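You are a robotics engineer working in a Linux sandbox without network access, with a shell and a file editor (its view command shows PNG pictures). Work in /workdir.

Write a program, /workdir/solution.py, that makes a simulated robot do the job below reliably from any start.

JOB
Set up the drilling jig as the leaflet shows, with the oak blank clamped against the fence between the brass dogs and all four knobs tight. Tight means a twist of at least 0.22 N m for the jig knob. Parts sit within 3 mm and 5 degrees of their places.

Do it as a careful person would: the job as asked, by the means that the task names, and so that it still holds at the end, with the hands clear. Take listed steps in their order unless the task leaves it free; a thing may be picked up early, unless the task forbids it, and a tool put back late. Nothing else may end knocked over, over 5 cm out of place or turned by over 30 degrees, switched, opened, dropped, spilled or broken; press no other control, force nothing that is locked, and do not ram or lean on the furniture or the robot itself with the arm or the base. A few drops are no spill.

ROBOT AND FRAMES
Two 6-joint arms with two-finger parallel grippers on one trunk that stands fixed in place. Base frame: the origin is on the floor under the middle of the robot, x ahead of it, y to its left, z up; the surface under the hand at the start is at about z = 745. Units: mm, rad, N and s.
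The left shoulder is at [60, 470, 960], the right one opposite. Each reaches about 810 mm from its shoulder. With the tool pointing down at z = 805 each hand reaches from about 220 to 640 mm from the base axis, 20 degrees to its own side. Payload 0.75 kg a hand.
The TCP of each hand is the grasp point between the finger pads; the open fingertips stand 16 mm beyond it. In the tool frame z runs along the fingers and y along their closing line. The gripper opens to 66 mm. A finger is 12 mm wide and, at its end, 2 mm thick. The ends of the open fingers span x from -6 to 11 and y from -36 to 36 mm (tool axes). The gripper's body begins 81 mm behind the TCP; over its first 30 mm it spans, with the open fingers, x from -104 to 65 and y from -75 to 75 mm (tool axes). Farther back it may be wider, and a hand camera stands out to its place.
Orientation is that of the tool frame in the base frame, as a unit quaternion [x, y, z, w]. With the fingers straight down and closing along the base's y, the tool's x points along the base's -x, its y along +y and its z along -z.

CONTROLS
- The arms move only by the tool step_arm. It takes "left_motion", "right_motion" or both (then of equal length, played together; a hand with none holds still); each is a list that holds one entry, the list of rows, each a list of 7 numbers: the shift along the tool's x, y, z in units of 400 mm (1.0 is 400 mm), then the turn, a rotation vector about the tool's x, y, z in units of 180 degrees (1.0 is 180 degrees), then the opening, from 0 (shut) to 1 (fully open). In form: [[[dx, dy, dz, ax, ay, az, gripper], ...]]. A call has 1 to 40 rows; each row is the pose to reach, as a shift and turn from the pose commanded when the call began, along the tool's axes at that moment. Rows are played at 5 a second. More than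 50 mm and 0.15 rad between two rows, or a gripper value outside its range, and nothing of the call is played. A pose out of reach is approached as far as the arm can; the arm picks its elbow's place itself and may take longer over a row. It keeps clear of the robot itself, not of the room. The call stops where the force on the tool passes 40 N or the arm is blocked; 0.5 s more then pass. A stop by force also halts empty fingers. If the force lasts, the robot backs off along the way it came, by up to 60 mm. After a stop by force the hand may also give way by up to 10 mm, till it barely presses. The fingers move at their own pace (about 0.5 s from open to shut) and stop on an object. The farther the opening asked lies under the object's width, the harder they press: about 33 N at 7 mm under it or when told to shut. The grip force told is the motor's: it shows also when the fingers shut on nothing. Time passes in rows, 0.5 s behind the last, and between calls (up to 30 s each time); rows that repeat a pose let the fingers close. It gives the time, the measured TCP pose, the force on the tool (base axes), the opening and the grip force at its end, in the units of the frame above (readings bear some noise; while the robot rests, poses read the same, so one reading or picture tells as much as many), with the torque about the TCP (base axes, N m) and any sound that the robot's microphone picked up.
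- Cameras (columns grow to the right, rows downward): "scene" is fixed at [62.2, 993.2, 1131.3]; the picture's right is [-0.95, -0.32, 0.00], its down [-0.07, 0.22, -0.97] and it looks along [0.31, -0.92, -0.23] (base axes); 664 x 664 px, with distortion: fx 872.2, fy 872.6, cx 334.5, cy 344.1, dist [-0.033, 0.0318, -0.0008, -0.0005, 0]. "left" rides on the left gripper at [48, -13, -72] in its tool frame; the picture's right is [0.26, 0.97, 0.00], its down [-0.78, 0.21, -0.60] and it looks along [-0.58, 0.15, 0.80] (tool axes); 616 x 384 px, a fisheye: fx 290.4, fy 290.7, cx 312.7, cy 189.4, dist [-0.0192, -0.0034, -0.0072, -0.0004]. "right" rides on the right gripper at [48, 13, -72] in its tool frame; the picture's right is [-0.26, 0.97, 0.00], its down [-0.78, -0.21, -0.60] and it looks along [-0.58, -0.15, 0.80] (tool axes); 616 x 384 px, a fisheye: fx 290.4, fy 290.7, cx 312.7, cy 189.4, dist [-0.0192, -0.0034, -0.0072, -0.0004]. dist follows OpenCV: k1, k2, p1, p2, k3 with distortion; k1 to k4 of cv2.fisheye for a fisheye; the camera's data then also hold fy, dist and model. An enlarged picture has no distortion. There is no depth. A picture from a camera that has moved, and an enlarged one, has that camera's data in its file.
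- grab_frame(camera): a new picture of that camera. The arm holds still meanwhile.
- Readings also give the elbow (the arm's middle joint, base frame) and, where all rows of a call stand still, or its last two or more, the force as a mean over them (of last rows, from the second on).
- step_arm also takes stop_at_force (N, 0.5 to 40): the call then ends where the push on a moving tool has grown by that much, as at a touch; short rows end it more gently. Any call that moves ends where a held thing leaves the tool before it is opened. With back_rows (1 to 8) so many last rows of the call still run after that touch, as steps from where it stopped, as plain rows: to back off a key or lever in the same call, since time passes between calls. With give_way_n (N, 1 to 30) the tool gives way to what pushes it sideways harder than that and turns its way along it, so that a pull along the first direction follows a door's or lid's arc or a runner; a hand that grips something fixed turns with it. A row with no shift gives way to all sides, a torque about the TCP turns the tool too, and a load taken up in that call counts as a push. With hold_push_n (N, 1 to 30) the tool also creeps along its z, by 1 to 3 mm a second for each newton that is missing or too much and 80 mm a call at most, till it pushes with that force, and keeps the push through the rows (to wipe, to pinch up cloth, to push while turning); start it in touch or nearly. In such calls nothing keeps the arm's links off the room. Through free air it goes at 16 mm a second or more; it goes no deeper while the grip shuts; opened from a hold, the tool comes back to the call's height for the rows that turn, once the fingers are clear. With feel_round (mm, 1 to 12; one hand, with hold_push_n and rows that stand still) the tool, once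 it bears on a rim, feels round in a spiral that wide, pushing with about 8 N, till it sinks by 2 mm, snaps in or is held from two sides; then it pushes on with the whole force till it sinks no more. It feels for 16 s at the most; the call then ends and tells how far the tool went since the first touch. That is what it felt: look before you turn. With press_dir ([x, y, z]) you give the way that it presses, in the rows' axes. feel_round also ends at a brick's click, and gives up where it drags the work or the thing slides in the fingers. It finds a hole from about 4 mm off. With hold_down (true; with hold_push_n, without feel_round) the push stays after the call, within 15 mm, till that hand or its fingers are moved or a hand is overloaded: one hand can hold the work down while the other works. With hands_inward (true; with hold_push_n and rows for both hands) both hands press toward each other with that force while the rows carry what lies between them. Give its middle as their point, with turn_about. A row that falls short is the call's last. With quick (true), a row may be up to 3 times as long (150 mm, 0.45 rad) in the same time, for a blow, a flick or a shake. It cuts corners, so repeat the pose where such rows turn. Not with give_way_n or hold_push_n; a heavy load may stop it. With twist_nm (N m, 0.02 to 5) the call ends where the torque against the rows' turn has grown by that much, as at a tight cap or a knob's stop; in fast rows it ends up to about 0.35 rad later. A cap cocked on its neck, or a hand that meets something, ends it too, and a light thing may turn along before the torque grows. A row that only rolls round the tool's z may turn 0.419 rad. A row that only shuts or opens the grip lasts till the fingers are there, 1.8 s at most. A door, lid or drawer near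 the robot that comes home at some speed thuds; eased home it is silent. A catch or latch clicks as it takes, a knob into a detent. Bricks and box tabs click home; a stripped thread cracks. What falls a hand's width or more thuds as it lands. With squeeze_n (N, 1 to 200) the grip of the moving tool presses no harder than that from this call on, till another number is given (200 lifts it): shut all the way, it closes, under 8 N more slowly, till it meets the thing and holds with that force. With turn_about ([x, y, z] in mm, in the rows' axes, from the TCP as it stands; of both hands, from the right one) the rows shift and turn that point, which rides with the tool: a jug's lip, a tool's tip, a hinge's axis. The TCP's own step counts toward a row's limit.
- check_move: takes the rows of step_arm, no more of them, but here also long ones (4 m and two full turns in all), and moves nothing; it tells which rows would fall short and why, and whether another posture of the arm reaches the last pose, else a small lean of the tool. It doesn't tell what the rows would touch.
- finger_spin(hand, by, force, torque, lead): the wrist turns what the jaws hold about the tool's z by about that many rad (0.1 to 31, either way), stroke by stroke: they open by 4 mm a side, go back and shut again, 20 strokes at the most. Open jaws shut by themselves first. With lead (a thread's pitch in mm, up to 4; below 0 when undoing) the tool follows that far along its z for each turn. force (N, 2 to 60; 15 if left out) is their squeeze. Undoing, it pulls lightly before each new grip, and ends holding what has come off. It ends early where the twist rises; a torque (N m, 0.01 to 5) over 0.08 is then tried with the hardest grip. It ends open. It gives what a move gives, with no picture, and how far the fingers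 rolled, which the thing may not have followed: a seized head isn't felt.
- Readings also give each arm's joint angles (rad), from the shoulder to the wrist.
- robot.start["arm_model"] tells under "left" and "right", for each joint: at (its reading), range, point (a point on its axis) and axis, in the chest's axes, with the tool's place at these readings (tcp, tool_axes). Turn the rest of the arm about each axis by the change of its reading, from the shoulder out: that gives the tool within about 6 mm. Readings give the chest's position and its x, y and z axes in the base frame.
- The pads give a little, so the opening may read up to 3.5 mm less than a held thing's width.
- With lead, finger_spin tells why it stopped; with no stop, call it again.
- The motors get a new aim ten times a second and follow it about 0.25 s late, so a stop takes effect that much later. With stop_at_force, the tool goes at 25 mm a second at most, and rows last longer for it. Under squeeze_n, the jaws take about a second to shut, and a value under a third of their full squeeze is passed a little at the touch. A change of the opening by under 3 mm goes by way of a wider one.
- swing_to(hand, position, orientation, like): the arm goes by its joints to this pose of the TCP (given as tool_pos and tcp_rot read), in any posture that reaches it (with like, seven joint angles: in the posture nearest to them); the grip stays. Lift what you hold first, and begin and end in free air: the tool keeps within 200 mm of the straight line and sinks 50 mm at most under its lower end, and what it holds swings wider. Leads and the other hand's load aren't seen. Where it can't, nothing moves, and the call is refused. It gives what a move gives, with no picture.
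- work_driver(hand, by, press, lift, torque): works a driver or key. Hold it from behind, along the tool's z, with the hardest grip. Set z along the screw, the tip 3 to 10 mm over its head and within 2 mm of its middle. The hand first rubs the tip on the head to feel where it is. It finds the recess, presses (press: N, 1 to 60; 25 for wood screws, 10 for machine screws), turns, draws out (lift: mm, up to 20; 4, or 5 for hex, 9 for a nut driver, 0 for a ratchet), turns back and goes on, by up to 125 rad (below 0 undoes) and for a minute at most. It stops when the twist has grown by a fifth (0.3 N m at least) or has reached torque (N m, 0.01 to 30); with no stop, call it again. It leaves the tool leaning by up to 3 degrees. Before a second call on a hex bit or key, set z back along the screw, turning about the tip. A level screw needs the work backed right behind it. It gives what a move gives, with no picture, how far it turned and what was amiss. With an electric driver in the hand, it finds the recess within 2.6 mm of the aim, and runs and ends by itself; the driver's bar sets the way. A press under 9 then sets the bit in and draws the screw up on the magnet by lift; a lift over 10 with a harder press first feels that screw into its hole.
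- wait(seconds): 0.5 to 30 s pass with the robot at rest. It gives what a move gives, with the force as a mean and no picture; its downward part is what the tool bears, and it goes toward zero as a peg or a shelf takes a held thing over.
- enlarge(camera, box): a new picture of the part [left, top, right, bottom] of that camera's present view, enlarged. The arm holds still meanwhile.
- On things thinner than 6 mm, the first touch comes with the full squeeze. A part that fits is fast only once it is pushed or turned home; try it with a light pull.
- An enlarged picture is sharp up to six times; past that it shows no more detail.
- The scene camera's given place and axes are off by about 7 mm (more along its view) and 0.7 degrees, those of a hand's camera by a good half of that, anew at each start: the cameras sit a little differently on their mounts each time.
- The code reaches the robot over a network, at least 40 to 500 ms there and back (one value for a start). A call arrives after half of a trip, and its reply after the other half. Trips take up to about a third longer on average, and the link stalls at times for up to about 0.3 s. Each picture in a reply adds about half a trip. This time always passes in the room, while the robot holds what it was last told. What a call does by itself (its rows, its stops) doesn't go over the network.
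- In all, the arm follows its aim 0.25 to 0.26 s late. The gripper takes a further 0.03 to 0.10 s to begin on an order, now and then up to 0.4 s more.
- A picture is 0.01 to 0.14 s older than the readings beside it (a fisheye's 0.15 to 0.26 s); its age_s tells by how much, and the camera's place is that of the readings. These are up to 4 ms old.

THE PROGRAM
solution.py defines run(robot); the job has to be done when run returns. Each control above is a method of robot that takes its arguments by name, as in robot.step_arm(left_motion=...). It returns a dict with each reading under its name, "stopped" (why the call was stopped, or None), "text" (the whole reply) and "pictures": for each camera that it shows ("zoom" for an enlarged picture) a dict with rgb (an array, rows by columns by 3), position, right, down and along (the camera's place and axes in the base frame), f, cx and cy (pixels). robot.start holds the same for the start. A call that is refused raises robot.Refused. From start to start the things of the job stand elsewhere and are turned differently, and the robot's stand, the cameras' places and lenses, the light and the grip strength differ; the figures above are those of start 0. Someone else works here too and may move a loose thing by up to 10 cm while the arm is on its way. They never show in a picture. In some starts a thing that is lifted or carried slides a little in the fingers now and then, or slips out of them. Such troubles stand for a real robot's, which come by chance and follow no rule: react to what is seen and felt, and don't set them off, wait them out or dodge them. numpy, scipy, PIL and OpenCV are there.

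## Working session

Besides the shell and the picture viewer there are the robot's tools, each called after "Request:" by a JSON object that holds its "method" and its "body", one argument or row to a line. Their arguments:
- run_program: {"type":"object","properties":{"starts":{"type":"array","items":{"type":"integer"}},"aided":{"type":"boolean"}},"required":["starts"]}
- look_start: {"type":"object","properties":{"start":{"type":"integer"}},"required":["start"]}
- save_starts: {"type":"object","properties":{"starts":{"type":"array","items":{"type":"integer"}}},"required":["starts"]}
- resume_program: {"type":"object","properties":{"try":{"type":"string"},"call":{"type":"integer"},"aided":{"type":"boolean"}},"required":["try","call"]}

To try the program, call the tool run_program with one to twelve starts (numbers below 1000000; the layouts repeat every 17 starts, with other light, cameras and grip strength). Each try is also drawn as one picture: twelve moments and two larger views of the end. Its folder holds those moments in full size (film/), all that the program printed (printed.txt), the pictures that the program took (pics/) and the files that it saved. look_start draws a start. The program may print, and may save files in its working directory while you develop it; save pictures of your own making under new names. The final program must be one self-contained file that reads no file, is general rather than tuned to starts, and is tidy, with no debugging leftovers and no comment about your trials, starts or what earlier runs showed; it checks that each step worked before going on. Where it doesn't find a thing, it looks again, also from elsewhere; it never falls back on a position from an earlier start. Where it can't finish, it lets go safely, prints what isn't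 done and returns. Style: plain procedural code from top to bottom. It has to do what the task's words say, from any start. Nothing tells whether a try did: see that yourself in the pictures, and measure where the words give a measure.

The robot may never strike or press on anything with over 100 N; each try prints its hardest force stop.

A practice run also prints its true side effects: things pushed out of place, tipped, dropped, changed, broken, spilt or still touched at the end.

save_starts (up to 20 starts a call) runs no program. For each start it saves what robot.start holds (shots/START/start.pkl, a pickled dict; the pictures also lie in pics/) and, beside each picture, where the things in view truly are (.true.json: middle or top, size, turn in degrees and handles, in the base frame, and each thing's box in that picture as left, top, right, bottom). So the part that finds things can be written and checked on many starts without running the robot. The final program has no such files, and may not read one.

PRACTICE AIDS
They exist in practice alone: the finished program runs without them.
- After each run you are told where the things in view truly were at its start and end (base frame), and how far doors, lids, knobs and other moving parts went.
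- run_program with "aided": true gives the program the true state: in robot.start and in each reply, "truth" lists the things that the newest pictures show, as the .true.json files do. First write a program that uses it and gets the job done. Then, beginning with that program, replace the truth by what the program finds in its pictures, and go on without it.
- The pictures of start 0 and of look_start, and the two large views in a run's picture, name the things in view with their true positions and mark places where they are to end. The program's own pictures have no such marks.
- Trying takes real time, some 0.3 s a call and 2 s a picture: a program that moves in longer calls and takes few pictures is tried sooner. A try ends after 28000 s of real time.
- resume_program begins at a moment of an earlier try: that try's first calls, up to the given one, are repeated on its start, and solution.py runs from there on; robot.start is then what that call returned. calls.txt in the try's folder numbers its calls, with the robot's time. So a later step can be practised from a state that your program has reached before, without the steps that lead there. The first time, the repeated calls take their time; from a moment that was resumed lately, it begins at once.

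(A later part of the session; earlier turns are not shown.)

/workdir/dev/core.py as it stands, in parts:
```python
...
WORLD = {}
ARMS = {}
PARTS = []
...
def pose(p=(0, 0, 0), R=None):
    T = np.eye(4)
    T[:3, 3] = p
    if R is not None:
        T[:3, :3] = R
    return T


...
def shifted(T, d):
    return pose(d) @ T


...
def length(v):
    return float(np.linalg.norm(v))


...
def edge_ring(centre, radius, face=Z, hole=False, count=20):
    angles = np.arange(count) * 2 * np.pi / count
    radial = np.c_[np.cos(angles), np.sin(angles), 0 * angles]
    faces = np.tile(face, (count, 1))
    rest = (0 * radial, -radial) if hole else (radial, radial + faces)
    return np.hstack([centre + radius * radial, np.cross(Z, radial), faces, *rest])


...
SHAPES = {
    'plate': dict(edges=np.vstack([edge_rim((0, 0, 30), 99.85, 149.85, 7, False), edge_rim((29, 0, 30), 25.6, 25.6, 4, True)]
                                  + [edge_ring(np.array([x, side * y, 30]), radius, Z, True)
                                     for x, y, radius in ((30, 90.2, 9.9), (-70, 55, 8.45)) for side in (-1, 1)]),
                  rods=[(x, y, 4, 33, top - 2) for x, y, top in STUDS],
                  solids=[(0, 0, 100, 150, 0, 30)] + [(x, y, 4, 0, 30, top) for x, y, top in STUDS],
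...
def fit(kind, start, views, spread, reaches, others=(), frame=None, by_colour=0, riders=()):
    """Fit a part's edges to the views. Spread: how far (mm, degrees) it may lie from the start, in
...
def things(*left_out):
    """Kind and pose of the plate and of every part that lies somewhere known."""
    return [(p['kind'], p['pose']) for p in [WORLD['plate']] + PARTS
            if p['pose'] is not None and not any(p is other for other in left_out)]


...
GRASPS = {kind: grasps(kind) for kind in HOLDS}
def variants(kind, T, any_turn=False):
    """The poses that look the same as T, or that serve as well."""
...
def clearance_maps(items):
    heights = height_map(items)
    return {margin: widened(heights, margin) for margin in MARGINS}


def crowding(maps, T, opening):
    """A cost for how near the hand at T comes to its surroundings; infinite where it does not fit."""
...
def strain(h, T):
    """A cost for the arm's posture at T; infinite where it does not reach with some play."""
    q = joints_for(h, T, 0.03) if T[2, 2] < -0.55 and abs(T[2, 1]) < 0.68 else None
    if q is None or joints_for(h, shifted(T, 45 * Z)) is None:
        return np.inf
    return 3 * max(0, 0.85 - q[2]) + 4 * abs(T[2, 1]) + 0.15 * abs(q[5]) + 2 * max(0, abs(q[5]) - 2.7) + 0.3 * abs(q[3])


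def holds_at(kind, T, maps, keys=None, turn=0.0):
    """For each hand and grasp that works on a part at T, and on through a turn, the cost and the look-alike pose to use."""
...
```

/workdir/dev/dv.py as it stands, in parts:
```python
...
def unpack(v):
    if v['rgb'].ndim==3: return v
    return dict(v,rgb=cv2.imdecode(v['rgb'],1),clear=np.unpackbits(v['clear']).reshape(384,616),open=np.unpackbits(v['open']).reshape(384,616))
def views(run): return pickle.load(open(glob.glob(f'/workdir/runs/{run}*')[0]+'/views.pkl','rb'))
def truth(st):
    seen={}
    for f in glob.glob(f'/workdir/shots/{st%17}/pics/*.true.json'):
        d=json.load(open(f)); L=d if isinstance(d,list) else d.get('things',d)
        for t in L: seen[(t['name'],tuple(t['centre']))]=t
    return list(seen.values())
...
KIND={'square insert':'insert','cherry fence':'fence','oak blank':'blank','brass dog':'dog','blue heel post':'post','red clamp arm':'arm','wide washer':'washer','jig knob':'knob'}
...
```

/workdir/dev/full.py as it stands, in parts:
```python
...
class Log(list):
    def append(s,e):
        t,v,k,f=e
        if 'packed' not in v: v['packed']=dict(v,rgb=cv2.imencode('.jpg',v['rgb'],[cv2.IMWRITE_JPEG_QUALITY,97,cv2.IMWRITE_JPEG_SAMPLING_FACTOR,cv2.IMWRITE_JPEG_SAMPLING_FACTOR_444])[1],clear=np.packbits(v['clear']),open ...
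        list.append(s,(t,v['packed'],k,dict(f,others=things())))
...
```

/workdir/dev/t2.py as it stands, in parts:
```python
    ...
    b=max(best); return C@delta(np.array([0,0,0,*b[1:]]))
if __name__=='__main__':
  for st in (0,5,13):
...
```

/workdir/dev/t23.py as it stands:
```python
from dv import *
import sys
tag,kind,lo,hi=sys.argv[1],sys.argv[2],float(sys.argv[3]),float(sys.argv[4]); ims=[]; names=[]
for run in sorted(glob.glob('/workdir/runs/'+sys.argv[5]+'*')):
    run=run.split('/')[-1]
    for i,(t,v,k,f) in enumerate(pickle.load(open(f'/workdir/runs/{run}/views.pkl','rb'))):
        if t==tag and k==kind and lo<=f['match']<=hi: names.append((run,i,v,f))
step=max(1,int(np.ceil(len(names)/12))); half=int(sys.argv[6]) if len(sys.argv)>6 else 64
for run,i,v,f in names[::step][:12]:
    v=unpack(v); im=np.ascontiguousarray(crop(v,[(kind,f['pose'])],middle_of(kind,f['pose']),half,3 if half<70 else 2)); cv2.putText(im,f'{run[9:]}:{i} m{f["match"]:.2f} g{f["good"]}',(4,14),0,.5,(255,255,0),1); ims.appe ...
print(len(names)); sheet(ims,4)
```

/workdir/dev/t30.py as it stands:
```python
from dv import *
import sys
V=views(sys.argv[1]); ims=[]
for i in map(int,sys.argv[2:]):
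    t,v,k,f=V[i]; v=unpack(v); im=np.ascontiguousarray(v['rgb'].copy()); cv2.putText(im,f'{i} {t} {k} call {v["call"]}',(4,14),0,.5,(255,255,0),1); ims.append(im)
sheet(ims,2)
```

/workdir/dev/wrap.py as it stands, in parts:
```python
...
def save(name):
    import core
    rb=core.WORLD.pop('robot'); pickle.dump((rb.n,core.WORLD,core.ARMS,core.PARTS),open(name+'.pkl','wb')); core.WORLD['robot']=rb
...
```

View /workdir/v/a.png

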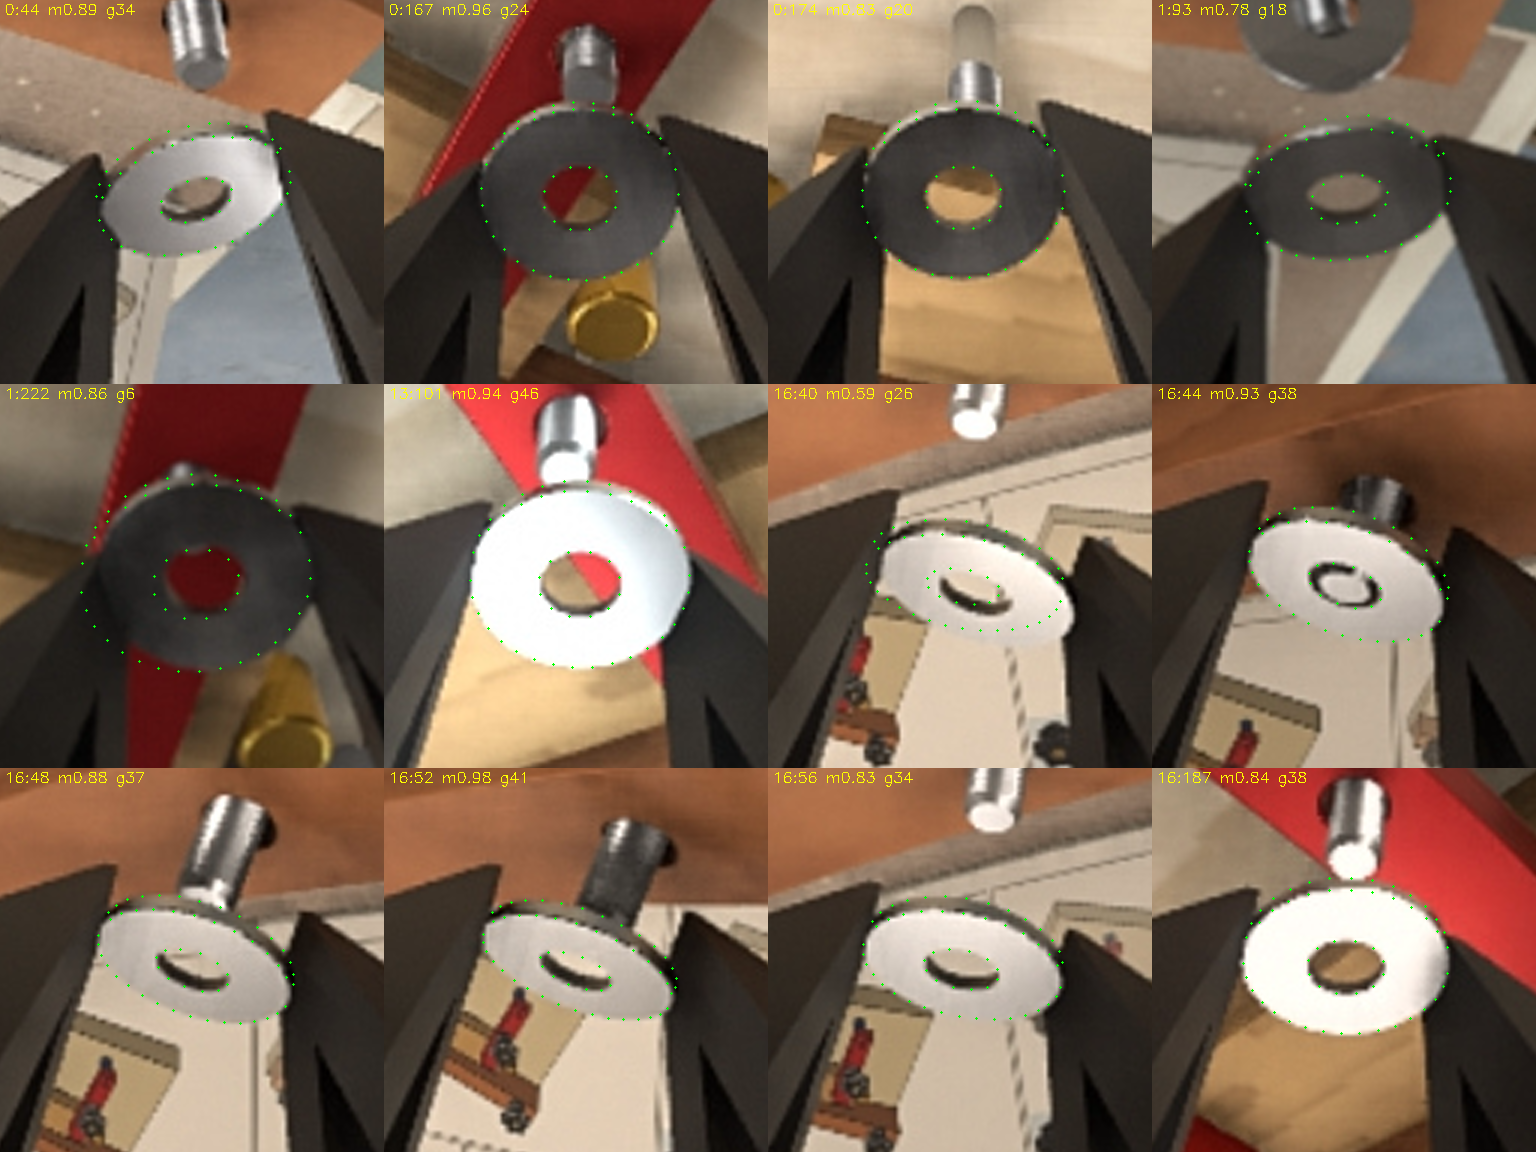

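```bash
cd /workdir/dev; sed -i "s#def views(run): .*#def views(run): return pickle.load(open(f'/workdir/runs/{run}/views.pkl','rb'))#" dv.py
python - <<'E'
from dv import *
V=views('023_start1')
for i,(t,v,k,f) in enumerate(V):
    if t not in('survey','search') and 30<i<106: print(i,t,k,v['call'],end=' | ')
E
python t30.py 023_start1 43 93 96 102; python -c "
from PIL import Image; im=Image.open('/workdir/v/a.png'); print(im.size)"
```

```text
31 plate plate 80 | 32 home inlay 80 | 33 plate plate 82 | 34 home inlay 82 | 35 pick fence 84 | 36 grip fence 92 | 37 plate plate 92 | 38 plate plate 107 | 39 home fence 107 | 40 over plate 109 | 41 pick washer 111 | 42 grip washer 120 | 43 plate plate 120 | 92 pick washer 225 | 93 grip washer 234 | 94 plate plate 234 | 95 plate plate 246 | 96 home washer 246 | 97 pick washer 248 | 98 grip washer 257 | 99 plate plate 257 | 100 plate plate 264 | 101 home washer 264 | 102 pick knob 266 | 103 grip knob 277 | 104 plate plate 277 | 105 plate plate 288 | (1232, 768)
```

View /workdir/v/a.png

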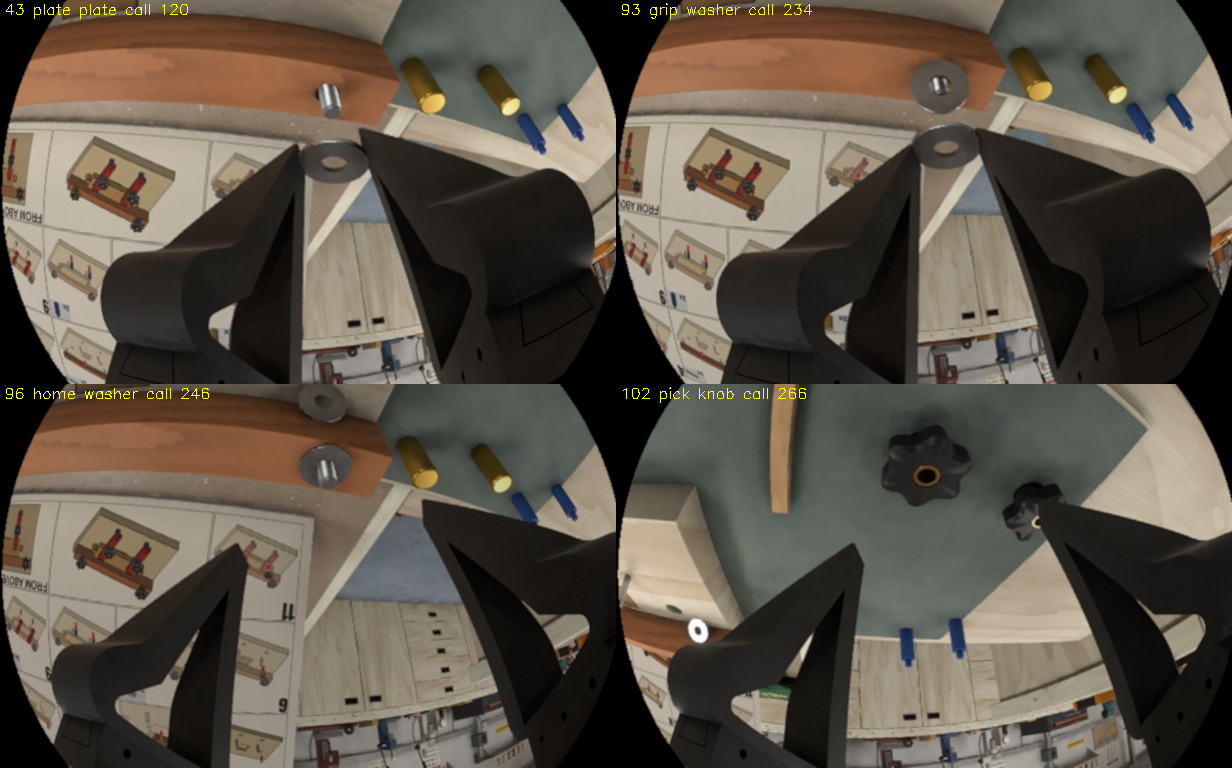

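```bash
cd /workdir/dev; python t23.py pick dog 0 0.85 02 40; cp /workdir/v/a.png /workdir/v/b.png; python t23.py home dog 0 0.85 02 40; python - <<'E'
from PIL import Image
a=Image.open('/workdir/v/a.png'); b=Image.open('/workdir/v/b.png'); c=Image.new('RGB',(max(a.width,b.width),a.height+b.height)); c.paste(b,(0,0)); c.paste(a,(0,b.height)); c.save('/workdir/v/a.png'); print(c.size)
E
```

```text
12
7
(960, 1200)
```

View /workdir/v/a.png

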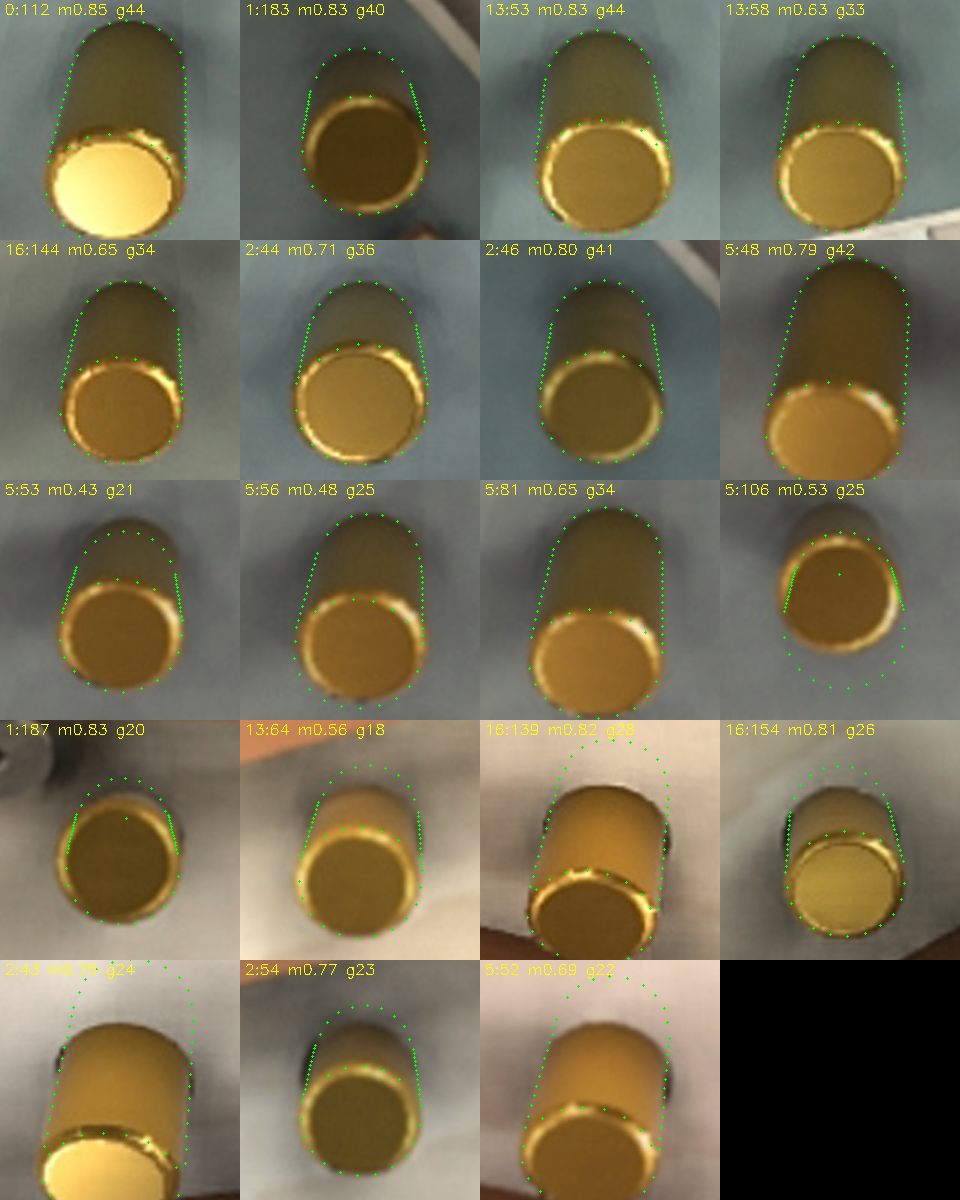

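```bash
cd /workdir/dev; cat > t31.py <<'E'
from dv import *
import sys
def load(tag,kind,pre='023'):
    out=[]
    for run in sorted(glob.glob(f'/workdir/runs/{pre}*')):
        run=run.split('/')[-1]
        n,W,A,P=pickle.load(open(f'/workdir/runs/{run}/state0.pkl','rb'))
        for i,(t,v,k,f) in enumerate(views(run)):
            if t==tag and k==kind: out.append((run[9:]+':'+str(i),unpack(v),f,A))
    return out
def use(A): ARMS.clear(); ARMS.update(A)
if __name__=='__main__':
  L=load('pick','dog')
  def chamfer(r0,z0,r1,z1,n=24):
    a=edge_ring(z0*Z,r0,count=n); b=edge_ring(z1*Z,r1,count=n)
    a[:,9:12]=(a[:,9:12]+Z)/2**.5; b[:,6:9]=(b[:,9:12]+Z)/2**.5
    return [a,b]
  base=SHAPES['dog']['edges']
  for name,E in [('old',base)]+[(str(p),np.vstack(chamfer(*p)+[edge_ring(0.4*Z,9.1,-Z)])) for p in [(8.4,40,9.5,39),(8.1,40,9.5,38.8),(8.5,40,9.6,39),(8.0,40,9.5,38.5),(8.3,40,9.4,39.2)]]:
    SHAPES['dog']['edges']=E; res=[]
    for nm,v,f,A in L:
        use(A); others=[o for o in f['others'] if not(o[0]=='dog' and length(o[1][:3,3]-f['pose'][:3,3])<15)]
        fs=[fit('dog',shifted(f['pose'],[dx,dy,0]),[v],(4,4,1,1,1,.01),(7,4,3,2,2),others) for dx,dy in ((0,0),(3,0),(-3,0),(0,3),(0,-3))]
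        b=max(fs,key=lambda f:f['good']); res.append((b['match'],length(b['pose'][:2,3]-f['pose'][:2,3]),sum(length(x['pose'][:2,3]-b['pose'][:2,3])<.5 for x in fs)))
    res=np.array(res); print(name,res[:,0].mean().round(3),res[:,0],res[:,1].round(1),res[:,2].mean())
E
python t31.py
```

```text
old 0.815 [0.9  0.9  0.9  0.9  0.93 0.88 0.81 0.67 0.92 0.96 0.67 0.9  0.91 0.73 0.86 0.91 0.5  0.62 0.71 0.58 0.96] [0.4 0.1 0.7 0.1 0.3 0.  0.2 0.2 0.1 0.3 0.3 0.2 0.2 0.1 0.1 0.3 0.6 0.  0.2 0.6 0.1] 4.476190476190476
(8.4, 40, 9.5, 39) 0.766 [0.81 0.87 0.9  0.88 0.88 0.8  0.84 0.7  0.8  0.85 0.75 0.78 0.89 0.73 0.76 0.84 0.51 0.63 0.68 0.41 0.81] [0.3 0.1 1.  0.1 0.4 0.  0.3 0.1 0.2 0.3 0.5 0.1 0.4 0.1 0.1 0.2 0.4 0.3 0.2 0.3 0.2] 4.714285714285714
(8.1, 40, 9.5, 38.8) 0.759 [0.78 0.88 0.97 0.89 0.9  0.77 0.78 0.7  0.77 0.86 0.66 0.82 0.89 0.68 0.77 0.73 0.57 0.62 0.65 0.39 0.84] [0.2 0.2 1.  0.2 0.3 0.1 0.2 0.4 0.  0.6 0.2 0.2 0.2 0.1 0.2 0.3 1.3 0.1 0.1 0.3 0.3] 4.666666666666667
(8.5, 40, 9.6, 39) 0.751 [0.8  0.85 0.82 0.84 0.88 0.74 0.82 0.63 0.78 0.88 0.72 0.79 0.88 0.73 0.76 0.81 0.51 0.63 0.69 0.4  0.81] [0.4 0.2 0.9 0.  0.6 0.  0.4 0.2 0.2 0.4 0.6 0.1 0.6 0.1 0.2 0.4 0.8 0.3 0.4 1.5 0.3] 4.571428571428571
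(8.0, 40, 9.5, 38.5) 0.743 [0.76 0.82 0.97 0.85 0.88 0.8  0.75 0.67 0.72 0.89 0.63 0.85 0.9  0.71 0.73 0.72 0.54 0.58 0.58 0.42 0.8 ] [0.2 0.1 0.8 0.2 0.2 0.  0.2 0.5 0.2 0.6 0.2 0.1 0.1 0.  0.1 0.4 1.3 0.1 0.1 0.3 0.3] 4.714285714285714
(8.3, 40, 9.4, 39.2) 0.774 [0.82 0.88 0.9  0.85 0.82 0.8  0.87 0.71 0.78 0.86 0.77 0.82 0.88 0.73 0.79 0.81 0.59 0.63 0.68 0.44 0.82] [0.1 0.1 0.8 0.2 0.3 0.1 0.2 0.1 0.1 0.1 0.4 0.4 0.3 0.1 0.1 0.2 1.1 0.1 0.1 0.3 0.1] 4.571428571428571
```

```bash
cd /workdir/runs; sed -n 1,119p 023_start5/out.txt | grep -v -E "plate \[|DRIFT" | cut -c1-170 | sed -n 1,100p; python - <<'E'
import sys; sys.path.insert(0,'/workdir/dev')
from dv import *
for t in truth(5):
    if 'dog' in t['name'] or 'plate' in t['name']: print(t['name'],t['centre'])
E
```

```text
calibrated right 10 [2.  1.2 1.3 1.8 1.8 1.  1.5 1.  1.3 1.1]
calibrated left 9 [1.9 2.5 1.8 2.3 1.5 2.4 1.5 1.5 2.5 2.  1.2 1.3 1.8 1.8 1.  1.5 1.  1.3 1.1]
  found fence [323.2 -71.7 756. ] tilt 0 score 0.92
  found blank [ 538.6 -353.1  754.7] tilt 1 score 0.93
  found insert [451.2 130.4 755.7] tilt 0 score 0.87
  found arm [ 394.3 -413.3  755.5] tilt 0 score 1.00
  found arm [ 462.2 -332.4  756.2] tilt 0 score 0.99
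  found dog [538.7 137.2 755.7] tilt 0 score 0.84
  found dog [542.8 196.7 754. ] tilt 5 score 0.74
  found post [589.3 180.1 756. ] tilt 0 score 0.82
  found post [388.5 326.  756.5] tilt 0 score 0.72
  found knob [ 317.  -351.9  755.8] tilt 0 score 0.93
  found knob [ 337.1 -424.1  755.5] tilt 0 score 0.90
  found knob [339.3 280.  755.9] tilt 0 score 0.85
  found knob [303.3 203.  755.9] tilt 0 score 0.81
  found washer [ 360.8 -282.3  764.4] tilt 0 score 0.97
  found washer [306.  138.2 764.3] tilt 0 score 0.96
  found washer [ 304.4 -281.7  764.3] tilt 0 score 0.92
  found washer [361.9 138.1 764.2] tilt 0 score 0.90
== insert [29.  0. 12.] left cost 3.1 staged call 57 119.5
pick insert left tilt 0 [451.2 130.4 755.7] [ 0.7 -0.1 -1.2] match 0.93 seen 1.00 fill 1.00
  miss [-0.9  0.8 -0.6] width 48.9
  grip [-0.2  0.5 -0.1 -0.5  0.1 -0.2] match 0.92 good 72 [0.1 0.1 0.2 0.4 0.2 0.1]
  set down [411.8  39.8 786. ] [ 0.7 -0.2 -1.1 -0.3  0.   0.2]
== insert [29.  0. 12.] right cost 1.0  call 73 161.4
pick insert right tilt 15 [412.5  39.6 786. ] [ 0.1  0.6 -0.9] match 0.87 seen 1.00 fill 1.00
  miss [ 0.8 -0.5  1.1] width 48.7
  grip [-0.3  0.   0.8 -0.5  0.2  0. ] match 0.87 good 68 [0.2 0.1 0.3 0.3 0.2 0.2]
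  dab 0 aim [0. 0. 0.] poised [ 0.4 -0.2 -0.1  0.5 -0.1] landed [ 0.4  0.2 -2.9 -0.2  0.5 -0.1] F 2.6
    stirred [ 0.8 -0.8 -7.5 -0.5  0.8 -0.2] F 0.7
  sink [ 2.2 -0.  -0.4 -0.3  0.2 -0.1] F [1.8, 1.9, 3.9]
  home [-0.2 -0.   0.2 -0.3 -0.  -0.1] match 1.00 good 68 fill 0.00
  home [-0.1 -0.1  0.2 -0.3 -0.3 -0. ] match 1.00 good 51 fill 0.00
  home [-0.2  0.1  0.3 -0.  -0.2  0. ] match 1.00 good 68 fill 0.00
  found insert [502.7 -72.8 767.6] tilt 1 score 0.94
STEP FAILED 0 insert GaveUp('it is not to be seen, or no hand can take it to its place')
== fence [70.  0. 30.] right cost 2.2  call 106 225.0
pick fence right tilt 22 [323.2 -71.7 756. ] [ 1.2  1.7 -0.6] match 0.96 seen 0.59 fill 0.63
  miss [-0.6 -0.8 -0.4] width 27.3
  found fence [325.1 -67.9 755.8] tilt 0 score 0.98
== fence [70.  0. 30.] right cost 2.3  call 121 256.4
pick fence right tilt 20 [325.1 -67.9 755.8] [ 0.4  0.4 -0.2] match 0.98 seen 0.69 fill 0.99
  miss [0.2 0.8 0.5] width 27.3
  grip [-0.1  0.3  0.1  0.1 -0.2  0.2] match 1.00 good 53 [1.9 0.1 1.3 0.8 0.2 0.1]
  dab 0 aim [0. 0. 0.] poised [-0.4  0.2 -0.1 -0.   0.1] landed [ 0.6 -1.1 -8.7 -0.4  0.4  0. ] F -0.2
  sink [ 1.8 -0.9  1.1 -0.2  0.1 -0. ] F [5.7, 1.4, 5.8]
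  home [ 0.7  0.1 -0.2 -0.1 -0.6 -0.1] match 0.99 good 84 fill 1.00
  overview [-0.6  0.3  0.   0.1  0.  -0. ] match 0.93 good 207
  fence [ 0.5 -0.2 -0.  -0.  -0.  -0.1] match 0.93
== dog [30.  90.2 10. ] left cost 2.0  call 142 308.2
pick dog left tilt 22 [538.7 137.2 755.7] [ 1.1 -0.4 -1.3] match 0.79 seen 1.00 fill 0.92
  miss [-0.4  0.8 -0.6] width 17.9
  grip [-0.5  0.5 -1.7 -0.2 -1.4  0.1] match 0.91 good 30 [0.2 0.1 0.3 0.4 0.5 1.5]
  dab 0 aim [0. 0. 0.] poised [ 0.   0.5  0.1 -0.3 -0. ] landed [-1.3  2.2  0.6  0.2 -0.1 -0.1] F 2.3
    stirred [-0.9  0.4 -5.5 -0.1 -0.3 -0.1] F 0.3
  sink [-0.  -0.3  4.7 -0.2 -0.3 -0.1] F [-5.4, 6.0, 0.2]
  sink [-0.9 -0.1  2.6  0.   0.1 -0.2] F [-2.6, 1.7, 4.2]
  home [ 0.3 -0.3  1.2  0.3  0.1  0. ] match 0.69 good 22 fill 0.97
== dog [ 30.  -90.2  10. ] left cost 2.4 staged call 167 360.7
pick dog left tilt 5 [542.8 196.7 754. ] [-0.3  0.1 -0.4] match 0.43 seen 1.00 fill 0.79
  found dog [539.2 197.6 755.7] tilt 0 score 0.68
== dog [ 30.  -90.2  10. ] left cost 2.6 staged call 173 370.7
pick dog left tilt 8 [539.2 197.6 755.7] [-0.1 -0.2  0.2] match 0.48 seen 1.00 fill 0.76
  found dog [539.3 197.6 755.8] tilt 0 score 0.52
  found dog [539.3 197.6 755.6] tilt 0 score 0.55
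  found dog [539.3 197.6 755.6] tilt 0 score 0.55
  found dog [539.3 197.6 755.6] tilt 0 score 0.55
== dog [ 30.  -90.2  10. ] left cost 2.9 staged call 225 456.1
pick dog left tilt 15 [539.3 197.6 755.6] [ 0.5 -0.5 -1. ] match 0.65 seen 1.00 fill 0.84
  miss [ 0.5 -0.3 -0.4] width 17.7
  found dog [542.4 196.1 755.7] tilt 10 score 0.35
  found dog [535.9 198.8 755.9] tilt 0 score 0.56
  found dog [535.9 198.7 756. ] tilt 0 score 0.56
  found dog [535.9 198.7 756. ] tilt 0 score 0.56
== dog [ 30.  -90.2  10. ] left cost 2.9 staged call 287 566.0
pick dog left tilt 10 [535.9 198.7 756. ] [3.3 4.9 0. ] match 0.53 seen 1.00 fill 0.86
  miss [0.2 0.4 0.6] width 17.8
  regrip? 0.16 3 -> 0.90 27 [-3.2  5.1 -2.9  0.4  1.2  0. ]
  grip [4.8 0.1 3.7 0.9 1.1 0.2] match 0.90 good 27 [0.1 0.1 0.6 0.3 0.3 2. ]
  set down [294.9  16.9 756. ] [ 2.3  2.3 -2.2 -0.   0.1  0.3]
== dog [ 30.  -90.2  10. ] right cost 0.4  call 303 604.3
pick dog right tilt 0 [297.2  19.2 756. ] [-0.1  0.6 -0.9] match 0.90 seen 1.00 fill 0.76
  miss [-0.5 -0.7 -0.6] width 18.1
  grip [ 0.3 -0.4  0.5  0.5  0.9 -0. ] match 1.00 good 24 [0.4 0.1 1.1 0.4 0.4 1.5]
STEP FAILED 7 dog Budget()
Stopped at the right brass dog: dev abort. Not done: right brass dog, oak blank, left heel post, right heel post, left clamp arm, right clamp arm, left clamp washer, righ
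  grip [-0.5 -0.   0.5 -0.4 -0.5  0. ] match 0.96 good 27 [0.2 0.1 0.6 0.4 0.4 1.5]
  set down [297.1  19.8 755.1] [ 2.1 -0.5 -0.9  0.2 -0.  -0.5]
fails [0, 7] calls 328 real 896
drilling jig plate [470.0, -70.0, 796.0]
brass dog [535.0, 140.0, 776.0]
brass dog [535.0, 200.0, 776.0]
```

```bash
cd /workdir/runs; sed -n '19,60p;240,368p' 023_start0/out.txt | grep -v -E "plate \[|DRIFT" | cut -c1-165 | tail -92
```

```text
  grip [ 0.2  0.1  0.1 -0.1  0.4 -0. ] match 0.85 good 35 [0.2 0.1 0.6 0.3 0.3 1.5]
  dab 3 aim [-0.9 -0.7  0. ] poised [-0.7 -0.  -0.5  0.4 -0.1] landed [-2.2 -1.3 -2.8 -0.7  0.7 -0.1] F 2.6
    stirred [-0.2 -0.9 -2.7 -0.6  0.5 -0.1] F 2.7
  dab 4 aim [ 1.3 -0.1  0. ] poised [-0.2 -0.1 -0.4  0.2 -0.1] landed [ 1.4 -0.2 -2.8 -0.5  0.1 -0. ] F 3.0
    stirred [ 1.6 -0.3 -2.8 -0.6  0.4 -0.1] F 4.1
  grip [ 0.  -0.   0.1 -0.1  0.  -0. ] match 0.83 good 34 [0.2 0.1 0.6 0.3 0.3 1.5]
  dab 5 aim [-1.1  1.1  0. ] poised [-0.5  0.2  0.1  0.3  0. ] landed [-1.7  0.9 -3.5 -0.   0.5  0.1] F 3.4
    stirred [-0.9  1.5 -4.3 -0.   0.5  0. ] F 0.9
  sink [-0.2  1.9 -0.4  0.2  0.1  0.1] F [-0.6, -0.5, 1.4]
  home [-0.1 -0.1 -0.1 -0.  -1.  -0. ] match 0.89 good 25 fill 1.00
== blank [31.  0. 30.] right cost 1.9  call 445 969.6
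pick blank right tilt 0 [ 542.9 -447.7  755. ] [-0.6  0.1  0.3] match 1.00 seen 0.78 fill 1.00
  miss [-0.   0.6  1.1] width 49.1
# 454 STOPPED stopped in row 10 (right hand): the held thing left the tool; the commanded pose is now the measured one heard: thud | stopped in row 10 (right hand): 
  found blank [ 562.3 -448.4  755.5] tilt 0 score 0.83
== blank [31.  0. 30.] right cost 2.3  call 460 999.4
pick blank right tilt 8 [ 562.3 -448.4  755.5] [ 0.1 -1.2 -0.5] match 0.99 seen 0.76 fill 1.00
  miss [-0.3 -0.1 -0.5] width 49.3
# 468 STOPPED stopped in row 4 (right hand): the held thing left the tool; the commanded pose is now the measured one stopped in row 4 (right hand): the held thing l
  found blank [ 561.9 -448.1  756.5] tilt 1 score 0.93
== blank [31.  0. 30.] right cost 2.6  call 476 1028.5
pick blank right tilt 10 [ 561.9 -448.1  756.5] [-0.7 -0.3 -0.8] match 0.99 seen 0.82 fill 1.00
  miss [-1.4 -1.3  0.2] width 49.1
  grip [-0.1 -0.5 -0.3  0.1 -0.2  0. ] match 0.97 good 69 [0.4 0.1 0.2 0.5 0.2 0.1]
  dab 0 aim [0. 0. 0.] poised [-0.3 -0.2 -0.2 -0.2 -0.1] landed [-2.8 -1.4 -8.9 -0.7  0.5 -0.1] F 0.0
  sink [-2.  -0.1 -2.1 -0.1  0.1  0.1] F [5.0, 4.5, -2.3]
  home [-2.6 -0.5 -0.8  0.5  0.1  0.3] match 1.00 good 82 fill 1.00
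  pushed right tilt 0 [ 7.2  2.8 35.7] [-7.7, -3.6, 4.3]
  home [-0.9  1.  -1.1  0.3  0.6 -1.4] match 0.94 good 119 fill 1.00
== post [-70.  55.  12.] left cost 2.2  call 503 1079.8
pick post left tilt 30 [531.5 167.6 756. ] [ 0.7 -0.2 -0.8] match 0.81 seen 0.93 fill 1.00
  miss [1.6 0.5 1. ] width 14.4
  regrip? 0.77 36 -> 0.71 36 [ 0.2 -0.1 -1.2  6.5  4.1 -0.1]
  grip [-0.6  0.8 -0.3 -0.1  1.   0. ] match 0.77 good 36 [0.3 0.1 0.3 0.2 0.8 1.5]
  dab 0 aim [0. 0. 0.] poised [ 0.4  1.1 -0.2  0.6  0.2] landed [ 0.9  1.6 -0.2 -0.3  0.7  0.2] F 3.9
    stirred [ 0.5  0.3 -2.8 -0.7  1.   0.1] F 0.7
  regrip? 0.71 32 -> 0.75 38 [ 0.   0.  -0.8  5.3  4.4 -0.1]
  grip [-0.4  0.1  1.2 -0.5  0.8  0.3] match 0.71 good 32 [0.4 0.1 0.4 0.3 1.  1.5]
  dab 1 aim [0. 0. 0.] poised [ 0.7  0.2 -1.   0.5  0.2] landed [ 0.4  0.4 -0.6 -0.9  0.5  0. ] F 1.7
    stirred [ 1.2 -0.2 -1.1 -1.3  0.5 -0.2] F 1.9
  dab 2 aim [-0.6 -0.5  0. ] poised [ 0.4 -0.2 -0.3  0.2  0.2] landed [ 0.1 -1.4  0.7 -0.5  0.2  0.2] F 1.4
    stirred [ 1.8  0.6 -0.9  0.   0.2  0.2] F 2.1
  regrip? 0.64 32 -> 0.69 35 [ 0.  -0.1 -0.5  2.4  1.9 -0.1]
  grip [ 0.3 -0.2  0.3  1.   3.6 -0.6] match 0.64 good 32 [0.3 0.1 0.3 0.3 0.7 1.5]
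  dab 3 aim [ 1.1 -0.1  0. ] poised [-0.   0.4 -0.2 -0.   0. ] landed [ 1.1 -1.5  3.4 -0.7 -0.2 -0.2] F 2.7
    stirred [ 2.1  0.5 -1.3 -0.6 -0.1  0.1] F 1.6
  dab 4 aim [-0.9  1.   0. ] poised [-0.8 -0.3 -1.   0.7 -0. ] landed [-2.3  2.2  0.6 -0.8  0.6 -0.2] F 2.0
    stirred [ 2.2  1.6 -0.3 -1.2  0.   0.1] F 3.2
  regrip? 0.63 32 -> 0.73 37 [ 0.2 -0.3 -0.5  2.1  1.6 -0. ]
  grip [ 0.1 -0.   0.6  0.3  2.9 -0.2] match 0.63 good 32 [0.4 0.1 0.3 0.3 0.9 1.5]
  dab 5 aim [-0.  -1.6  0. ] poised [-0.2 -0.3 -0.2 -0.   0. ] landed [ 0.2 -1.9  2.  -0.4 -0.3 -0.1] F 1.5
    stirred [ 0.3 -0.2 -1.7 -0.2  0.1  0.1] F 1.8
  dab 6 aim [1.2 1.3 0. ] poised [-0.1 -0.2 -0.6 -0.9 -0.1] landed [ 0.7  2.  -0.7 -0.5 -0.7  0.1] F 2.1
    stirred [ 1.4  1.7 -0.6 -0.7 -0.9  0. ] F 2.4
  regrip? 0.67 34 -> 0.74 34 [ 0.9 -1.1 -0.7 -2.9 -2.3  0. ]
  grip [ 0.1 -0.1 -0.6 -0.1 -0.1  0.1] match 0.67 good 34 [0.3 0.1 0.2 0.2 0.8 1.5]
  dab 7 aim [-1.9 -0.1  0. ] poised [-0.3 -0.  -1.5 -0.  -0. ] landed [-3.4 -1.2  2.4 -1.9  0.1 -0.3] F 1.3
    stirred [-0.9 -0.1 -0.3 -1.8 -0.2  0.2] F 3.0
  dab 8 aim [ 1.6 -1.3  0. ] poised [-0.5 -0.  -0.3 -0.1 -0.2] landed [ 1.  -1.6 -3.  -0.5  0.   0. ] F 2.1
    stirred [ 1.4 -1.  -5.1 -0.4 -0.1  0.2] F 0.8
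  sink [ 2.4 -2.2  7.7 -0.3 -0.4  0. ] F [-4.6, 7.9, 6.9]
  sink [ 2.6 -2.6  3.8 -0.5 -0.1  0. ] F [-0.7, 0.8, 5.3]
  sink [ 2.4 -2.5  3.  -0.5 -0.1 -0.1] F [1.6, -2.3, 3.3]
  home [ 0.  -0.3 -0.1  1.7  1.2  0. ] match 0.74 good 34 fill 0.95
== post [-70. -55.  12.] left cost 2.1 staged call 585 1237.2
pick post left tilt 0 [391.  194.7 756. ] [ 0.2 -0.4 -0.6] match 0.89 seen 1.00 fill 1.00
  miss [-1.2  0.9  1.5] width 14.4
  regrip? 0.76 31 -> 0.83 35 [ 0.5 -0.4 -1.9  1.   0.9 -0. ]
  grip [-3.4  0.  -0.1  0.4 -1.4 -0. ] match 0.76 good 31 [0.2 0.1 0.6 0.2 0.3 1.5]
  set down [326.7  12.2 756. ] [ 2.2 -1.4 -0.9 -0.3 -0.2 -0. ]
== post [-70. -55.  12.] right cost 0.0  call 599 1263.7
pick post right tilt 0 [329.   10.9 756. ] [-1.1  1.3 -0.4] match 0.84 seen 1.00 fill 1.00
  miss [-1.3 -1.5 -1.4] width 14.6
  regrip? 0.77 33 -> 0.79 34 [ 0.8  0.2 -1.1  0.2 -0.1  0. ]
  grip [-1.2 -0.7 -0.4 -0.5 -0.2 -0. ] match 0.77 good 33 [0.4 0.2 0.9 0.3 0.4 1.5]
  dab 0 aim [0. 0. 0.] poised [ 0.5  0.7  0.3  0.6 -0. ] landed [-0.1  0.  -5.6 -0.   1.   0. ] F 0.7
  sink [1.2 0.8 0.  0.  0.1 0.1] F [-0.4, -1.2, 11.2]
  home [-0.1  0.6  0.8  0.2  0.4 -0. ] match 0.84 good 38 fill 0.98
== arm [-22.  55.  48.] right cost 0.4  call 622 1305.1
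pick arm right tilt 0 [ 417.5 -456.5  755.5] [ 0.3 -0.  -0. ] match 1.00 seen 0.85 fill 1.00
  miss [-0.4 -0.1  0.7] width 23.3
  grip [-0.9 -0.8 -0.6 -0.1 -0.6  0.1] match 0.90 good 52 [0.3 0.1 0.4 0.7 0.3 0.1]
  dab 0 aim [0. 0. 0.] poised [ 0.6  0.1  0.3  0.  -0.1] landed [-0.8  0.6 -5.   0.1  0.2  0.1] F 1.2
  sink [-0.5  0.4  0.9  0.1  0.1 -0.1] F [0.1, -1.2, 1.3]
  dab 0 aim [0. 0. 0.] poised [-0.5  1.   0.   0.   0. ] landed [-0.8  0.6 -6.2 -0.2  0.3  0.1] F 0.4
  sink [-0.5  0.6  0.1  0.1  0.1  0. ] F [-0.3, 0.5, 3.2]
  home [-0.4 -0.6 -0.7 -0.3  0.5  0.1] match 0.92 good 70 fill 1.00
== arm [-22. -55.  48.] right cost 4.9  call 649 1351.8
pick arm right tilt 8 [ 375.2 -589.1  744.7] [ 0.4  0.3 -0. ] match 0.99 seen 0.95 fill 1.00
  miss [-5.   2.6 -7.5] width 0.0
  found arm [ 377.  -585.4  745.2] tilt 0 score 0.91
STEP FAILED 12 arm GaveUp('it is not to be seen, or no hand can take it to its place')
```

```bash
cd /workdir/dev; cat mock.py; python - <<'E'
from dv import *
for s in range(17):
    L=truth(s); print(s,[(t['name'][-6:],t['centre']) for t in L if t['name'] in KIND and t['foot_top_z'][0]<752], len([t for t in L if t['name'] in KIND]))
print([ (t['centre']) for t in truth(0) if 'arm' in t['name']])
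E
```

```text
import sys,pickle,time,os,contextlib,io
import full as c; from full import *
class Mock:
    class Refused(Exception): pass
    def __init__(s,start): s.start=start; s.q={}; s.w={'left':66,'right':66}; s.t=0; s.cmd={}; s.rows=0
    def reply(s):
        r=dict(stopped=None,text='',time_s=s.t)
        for h in ARMS:
            q=s.q[h]; T=chain(h,q)
            r.update({h+'_joint angles':np.insert(q*SIGN[h],2,0),h+'_tool_pos':T[:3,3],h+'_tcp_rot':Rotation.from_matrix(T[:3,:3]).as_quat(),h+'_gripper_width':s.w[h],h+'_ft_force':[0,0,0],h+'_torque':[0,0,.5 if getattr(s,'left',1)<=0 else .05],h+'_finger_force':9})
        return r
    def step_arm(s,left_motion=None,right_motion=None,**kw):
        h='left' if left_motion else 'right'; rows=(left_motion or right_motion)[0]; assert 1<=len(rows)<=40
        last=pose()
        for row in rows:
            D=pose(np.array(row[:3])*400,rot(np.array(row[3:6])*np.pi)); d=gap(last,D); roll=length((inv(last)@D)[:2,2])<1e-6 and length(d[:3])<1e-3
            assert length(d[:3])<50 and length(d[3:])<(.419 if roll else .15),(d,roll); assert 0<=row[6]<=1; last=D
        f=sys._getframe(1)
        while f.f_code.co_name!='send': f=f.f_back
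        q=f.f_locals['q']; assert np.all(q>LOW-.08) and np.all(q<HIGH+.08),q
        s.q[h]=q-ARMS[h]['lag'][:,0]; s.t+=len(rows)*.2+.8; s.rows+=len(rows)
        names=[]
        while f: names.append(f); f=f.f_back
        N=[f.f_code.co_name for f in names]
        if 'start_thread' in N and 'shoulder' in N and 'find_way_in' not in N: s.q[h]=ARMS[h]['q']
        s.w[h]=rows[-1][6]*66
        if not s.w[h]: s.w[h]=35 if 'stroke' in N else ARMS[h]['held']['width']-1 if ARMS[h]['held'] else names[N.index('pick')].f_locals['width']-1 if 'pick' in N else 0
        if 'stroke' in N:
            L=names[N.index('stroke')].f_locals; a=min(L['start']-L['end'],s.left); s.left-=a; s.phase=L['start']-a if s.left>0 or a>0 else s.phase
            if s.left<=0 and 'twist_nm' in kw: return dict(s.reply(),stopped='twist')
        if 'start_thread' in N: s.left=37; s.phase=0
        return s.reply()
    def grab_frame(s,camera): s.t+=.5; return dict(s.reply(),pictures={camera:None})
    def swing_to(s,**kw): return s.reply()
def fake_fit(kind,start,views,*a,**k):
    f=sys._getframe(1); N=[]
    while f: N.append(f.f_code.co_name); f=f.f_back
    if 'see_knob' in N and kind=='knob':
        z=68 if start[0,3]>WORLD['plate']['pose'][0,3]+20 else 64
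        start=pose([*start[:2,3],MAT+z+M.left/2/np.pi*1.25],rot(M.phase*Z))
    return dict(pose=start,match=1,good=100,seen=1,covariance=np.eye(6))
c.fit=fake_fit; c.filled=lambda *a:1; c.make_view=lambda h,p:dict(tool=true_pose(h)); c.keep_state=lambda k:0; c.BUDGET=1000; c.learn_lag=lambda *a:0
for st in [int(a) for a in sys.argv[1:]]:
    n,W,A,P=pickle.load(open(f'det{st}.pkl','rb')); M=Mock(None); rb=Proxy(M); t0=time.time()
    def begin(robot):
        WORLD.clear(); WORLD.update(W,robot=robot,refuted=[]); ARMS.clear(); ARMS.update(A); PARTS[:]=[new_part(p['kind'],p['pose']) for p in P]
        for h,a in ARMS.items(): a['adrift']=False; a['lag'][:,1]=0; M.q[h]=a['q']
        robot.log.append(dict(r=M.reply()))
    c.begin=begin; c.get_bearings=lambda r:0
    with open(f'/tmp/mock{st}.txt','w') as f, contextlib.redirect_stdout(f): c.job(rb)
    L=open(f'/tmp/mock{st}.txt').read().split('\n')
    print(st,'cpu %.0f robot %.0f calls %d'%(time.time()-t0,M.t,rb.n),L[-2][:90],'| staged',[l.split()[1] for l in L if 'staged' in l],[' '.join(l.split()[1:6:2]) for l in L if l.startswith('tighten')],[l.split()[1:4:2] for l in L if l.startswith('  pushed')])
0 [('mp arm', [367.0, -590.0, 752.0])] 15
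1 [] 15
2 [('l post', [353.0, 303.0, 767.0])] 15
3 [('mp arm', [385.0, -593.0, 759.0]), ('l post', [226.0, 6.0, 753.0]), ('mp arm', [636.0, -443.0, 758.0])] 15
4 [('mp arm', [660.0, -403.0, 757.0]), ('l post', [287.0, 40.0, 767.0]), ('mp arm', [412.0, -494.0, 752.0])] 15
5 [] 15
6 [('mp arm', [501.0, -589.0, 760.0])] 15
7 [('mp arm', [369.0, -587.0, 757.0])] 15
8 [('mp arm', [412.0, -638.0, 759.0])] 15
9 [] 15
10 [] 15
11 [] 15
12 [('l post', [241.0, 178.0, 767.0])] 15
13 [] 15
14 [('mp arm', [484.0, -628.0, 762.0]), ('l post', [286.0, -70.0, 767.0]), ('mp arm', [384.0, -648.0, 752.0])] 15
15 [('l post', [276.0, 103.0, 753.0])] 15
16 [] 15
[[410.0, -458.0, 763.0], [367.0, -590.0, 752.0]]
```

```bash
cd /workdir/dev; sed -n 301,320p ../runs/023_start1/out.txt | cut -c1-150; cat > t32.py <<'E'
from dv import *
n,W,A,P=pickle.load(open('/workdir/runs/023_start1/state7.pkl','rb')); WORLD.update(W); ARMS.update(A); PARTS[:]=P
print(WORLD['plate']['pose'][:3,3],WORLD['mat'])
for p in PARTS: print(p['kind'],None if p['pose'] is None else p['pose'][:3,3],p['home'] is not None)
part=[p for p in PARTS if p['kind']=='dog' and p['home'] is None][0]
maps=clearance_maps(things(part))
print({k:round(v[0],1) for k,v in holds_at('dog',part['pose'],maps).items()})
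goal=WORLD['plate']['pose']@pose((30,-90.2,12))
print({k:round(v[0],1) for k,v in holds_at('dog',goal,maps).items()})
for h in ARMS:
  for k,g in enumerate(GRASPS['dog'][:7]):
    print(h,k,[(round(strain(h,V@g['pose']),1),round(crowding(maps,V@g['pose'],23),1)) for V in variants('dog',part['pose']) if strain(h,V@g['pose'])<np.inf])
E
python t32.py | cut -c1-330
```

```text
== dog [30.  90.2 10. ] left cost 4.7 staged call 483 957.0
pick dog left tilt 30 [583.6  28.9 755.7] [ 2.2 -0.8 -1.8] match 0.91 seen 1.00 fill 0.94
  miss [ 0.1 -1.3  0.6] width 18.0
  grip [ 0.6  0.4 -1.4  0.4  0.9 -0.2] match 0.88 good 29 [0.2 0.1 0.2 0.4 0.5 1.5]
  set down [325.2 -46.8 756. ] [-0.2  0.5 -0.5  0.2  0.  -0. ]
== dog [30.  90.2 10. ] right cost 1.2  call 499 988.2
  DRIFT [ 0.1  0.9 -0.1]
pick dog right tilt 10 [325.  -46.3 756. ] [-0.6  2.1 -0.6] match 0.83 seen 1.00 fill 0.81
  miss [ 0.5 -0.2  0.4] width 18.0
  DRIFT [-1.5  0.7 -0.4]
  regrip? 0.67 16 -> 1.00 24 [-1.3  0.1 -5.4 -0.1  1.9 -0. ]
  grip [-1.3 -0.1  6.8  0.4  0.4  0.1] match 1.00 good 24 [0.3 0.1 1.6 0.5 0.4 2. ]
  plate [-0.3 -0.1 -0.5 -0.1 -0.1  0.1] match 0.89 good 147 [0.1 0.1 0.1]
  dab 0 aim [0. 0. 0.] poised [ 0.3 -0.3 -0.4  0.5 -0.3] landed [-1.1 -1.2 -4.5 -0.7  0.9 -0.3] F 0.3
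  sink [ 4.2  0.8  4.2  0.4 -0.8  0. ] F [1.6, 0.1, 1.1]
  sink [ 3.8  0.5  1.2 -0.1 -0.2 -0.1] F [-3.6, -3.8, 1.5]
  DRIFT [-1.3  0.4  0.2]
  plate [ 0.3 -0.1  0.1 -0.1 -0.  -0.1] match 0.96 good 191 [0.1 0.1 0.1]
  home [-0.2  0.2 -3.  -1.2 -0.2 -0. ] match 0.83 good 20 fill 1.00
STEP FAILED 7 dog GaveUp('it is not to be seen, or no hand can take it to its place')
[ 503.58 -232.32  756.  ] [[ 300.21 -626.78]
 [ 640.21  173.22]]
fence [ 574.22 -229.97  785.9 ] True
blank [ 593.66 -517.09  755.3 ] False
insert [ 532.56 -231.21  768.  ] True
arm [ 447.29 -486.02  755.7 ] False
arm [ 503.27 -487.07  756.04] False
dog [601.04 -34.45 756.07] False
dog [ 530.12 -141.04  766.  ] True
post [610.1  112.34 756.24] False
post [575.63 160.03 756.88] False
knob [389.42 127.28 756.85] False
knob [ 568.95 -109.74  822.75] True
knob [ 578.11 -349.56  823.19] True
knob [ 372.26 -595.6   755.75] False
washer None False
washer [ 568.95 -109.74  822.  ] True
washer [ 578.11 -349.56  822.  ] True
washer [ 346.45 -433.63  763.53] False
strip [381.94 -14.03 756.  ] False
strip [ 374.48 -434.26  756.  ] False
{}
{('right', 0): np.float64(3.9), ('right', 1): np.float64(1.6), ('right', 2): np.float64(0.7), ('right', 3): np.float64(0.2), ('right', 4): np.float64(0.9), ('right', 5): np.float64(1.1), ('right', 6): np.float64(1.5), ('right', 7): np.float64(0.4), ('right', 8): np.float64(0.4), ('right', 9): np.float64(0.5), ('right', 10): np.f
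left 0 []
left 1 []
left 2 []
left 3 []
left 4 []
left 5 []
left 6 []
right 0 []
right 1 []
right 2 []
right 3 []
right 4 [(np.float64(0.8), inf), (np.float64(0.7), inf)]
right 5 [(np.float64(0.5), inf), (np.float64(0.1), inf), (np.float64(0.1), inf), (np.float64(0.4), inf)]
right 6 [(np.float64(0.9), inf), (np.float64(0.4), inf), (np.float64(0.2), inf), (np.float64(0.2), inf), (np.float64(0.4), inf), (np.float64(0.7), inf)]
```

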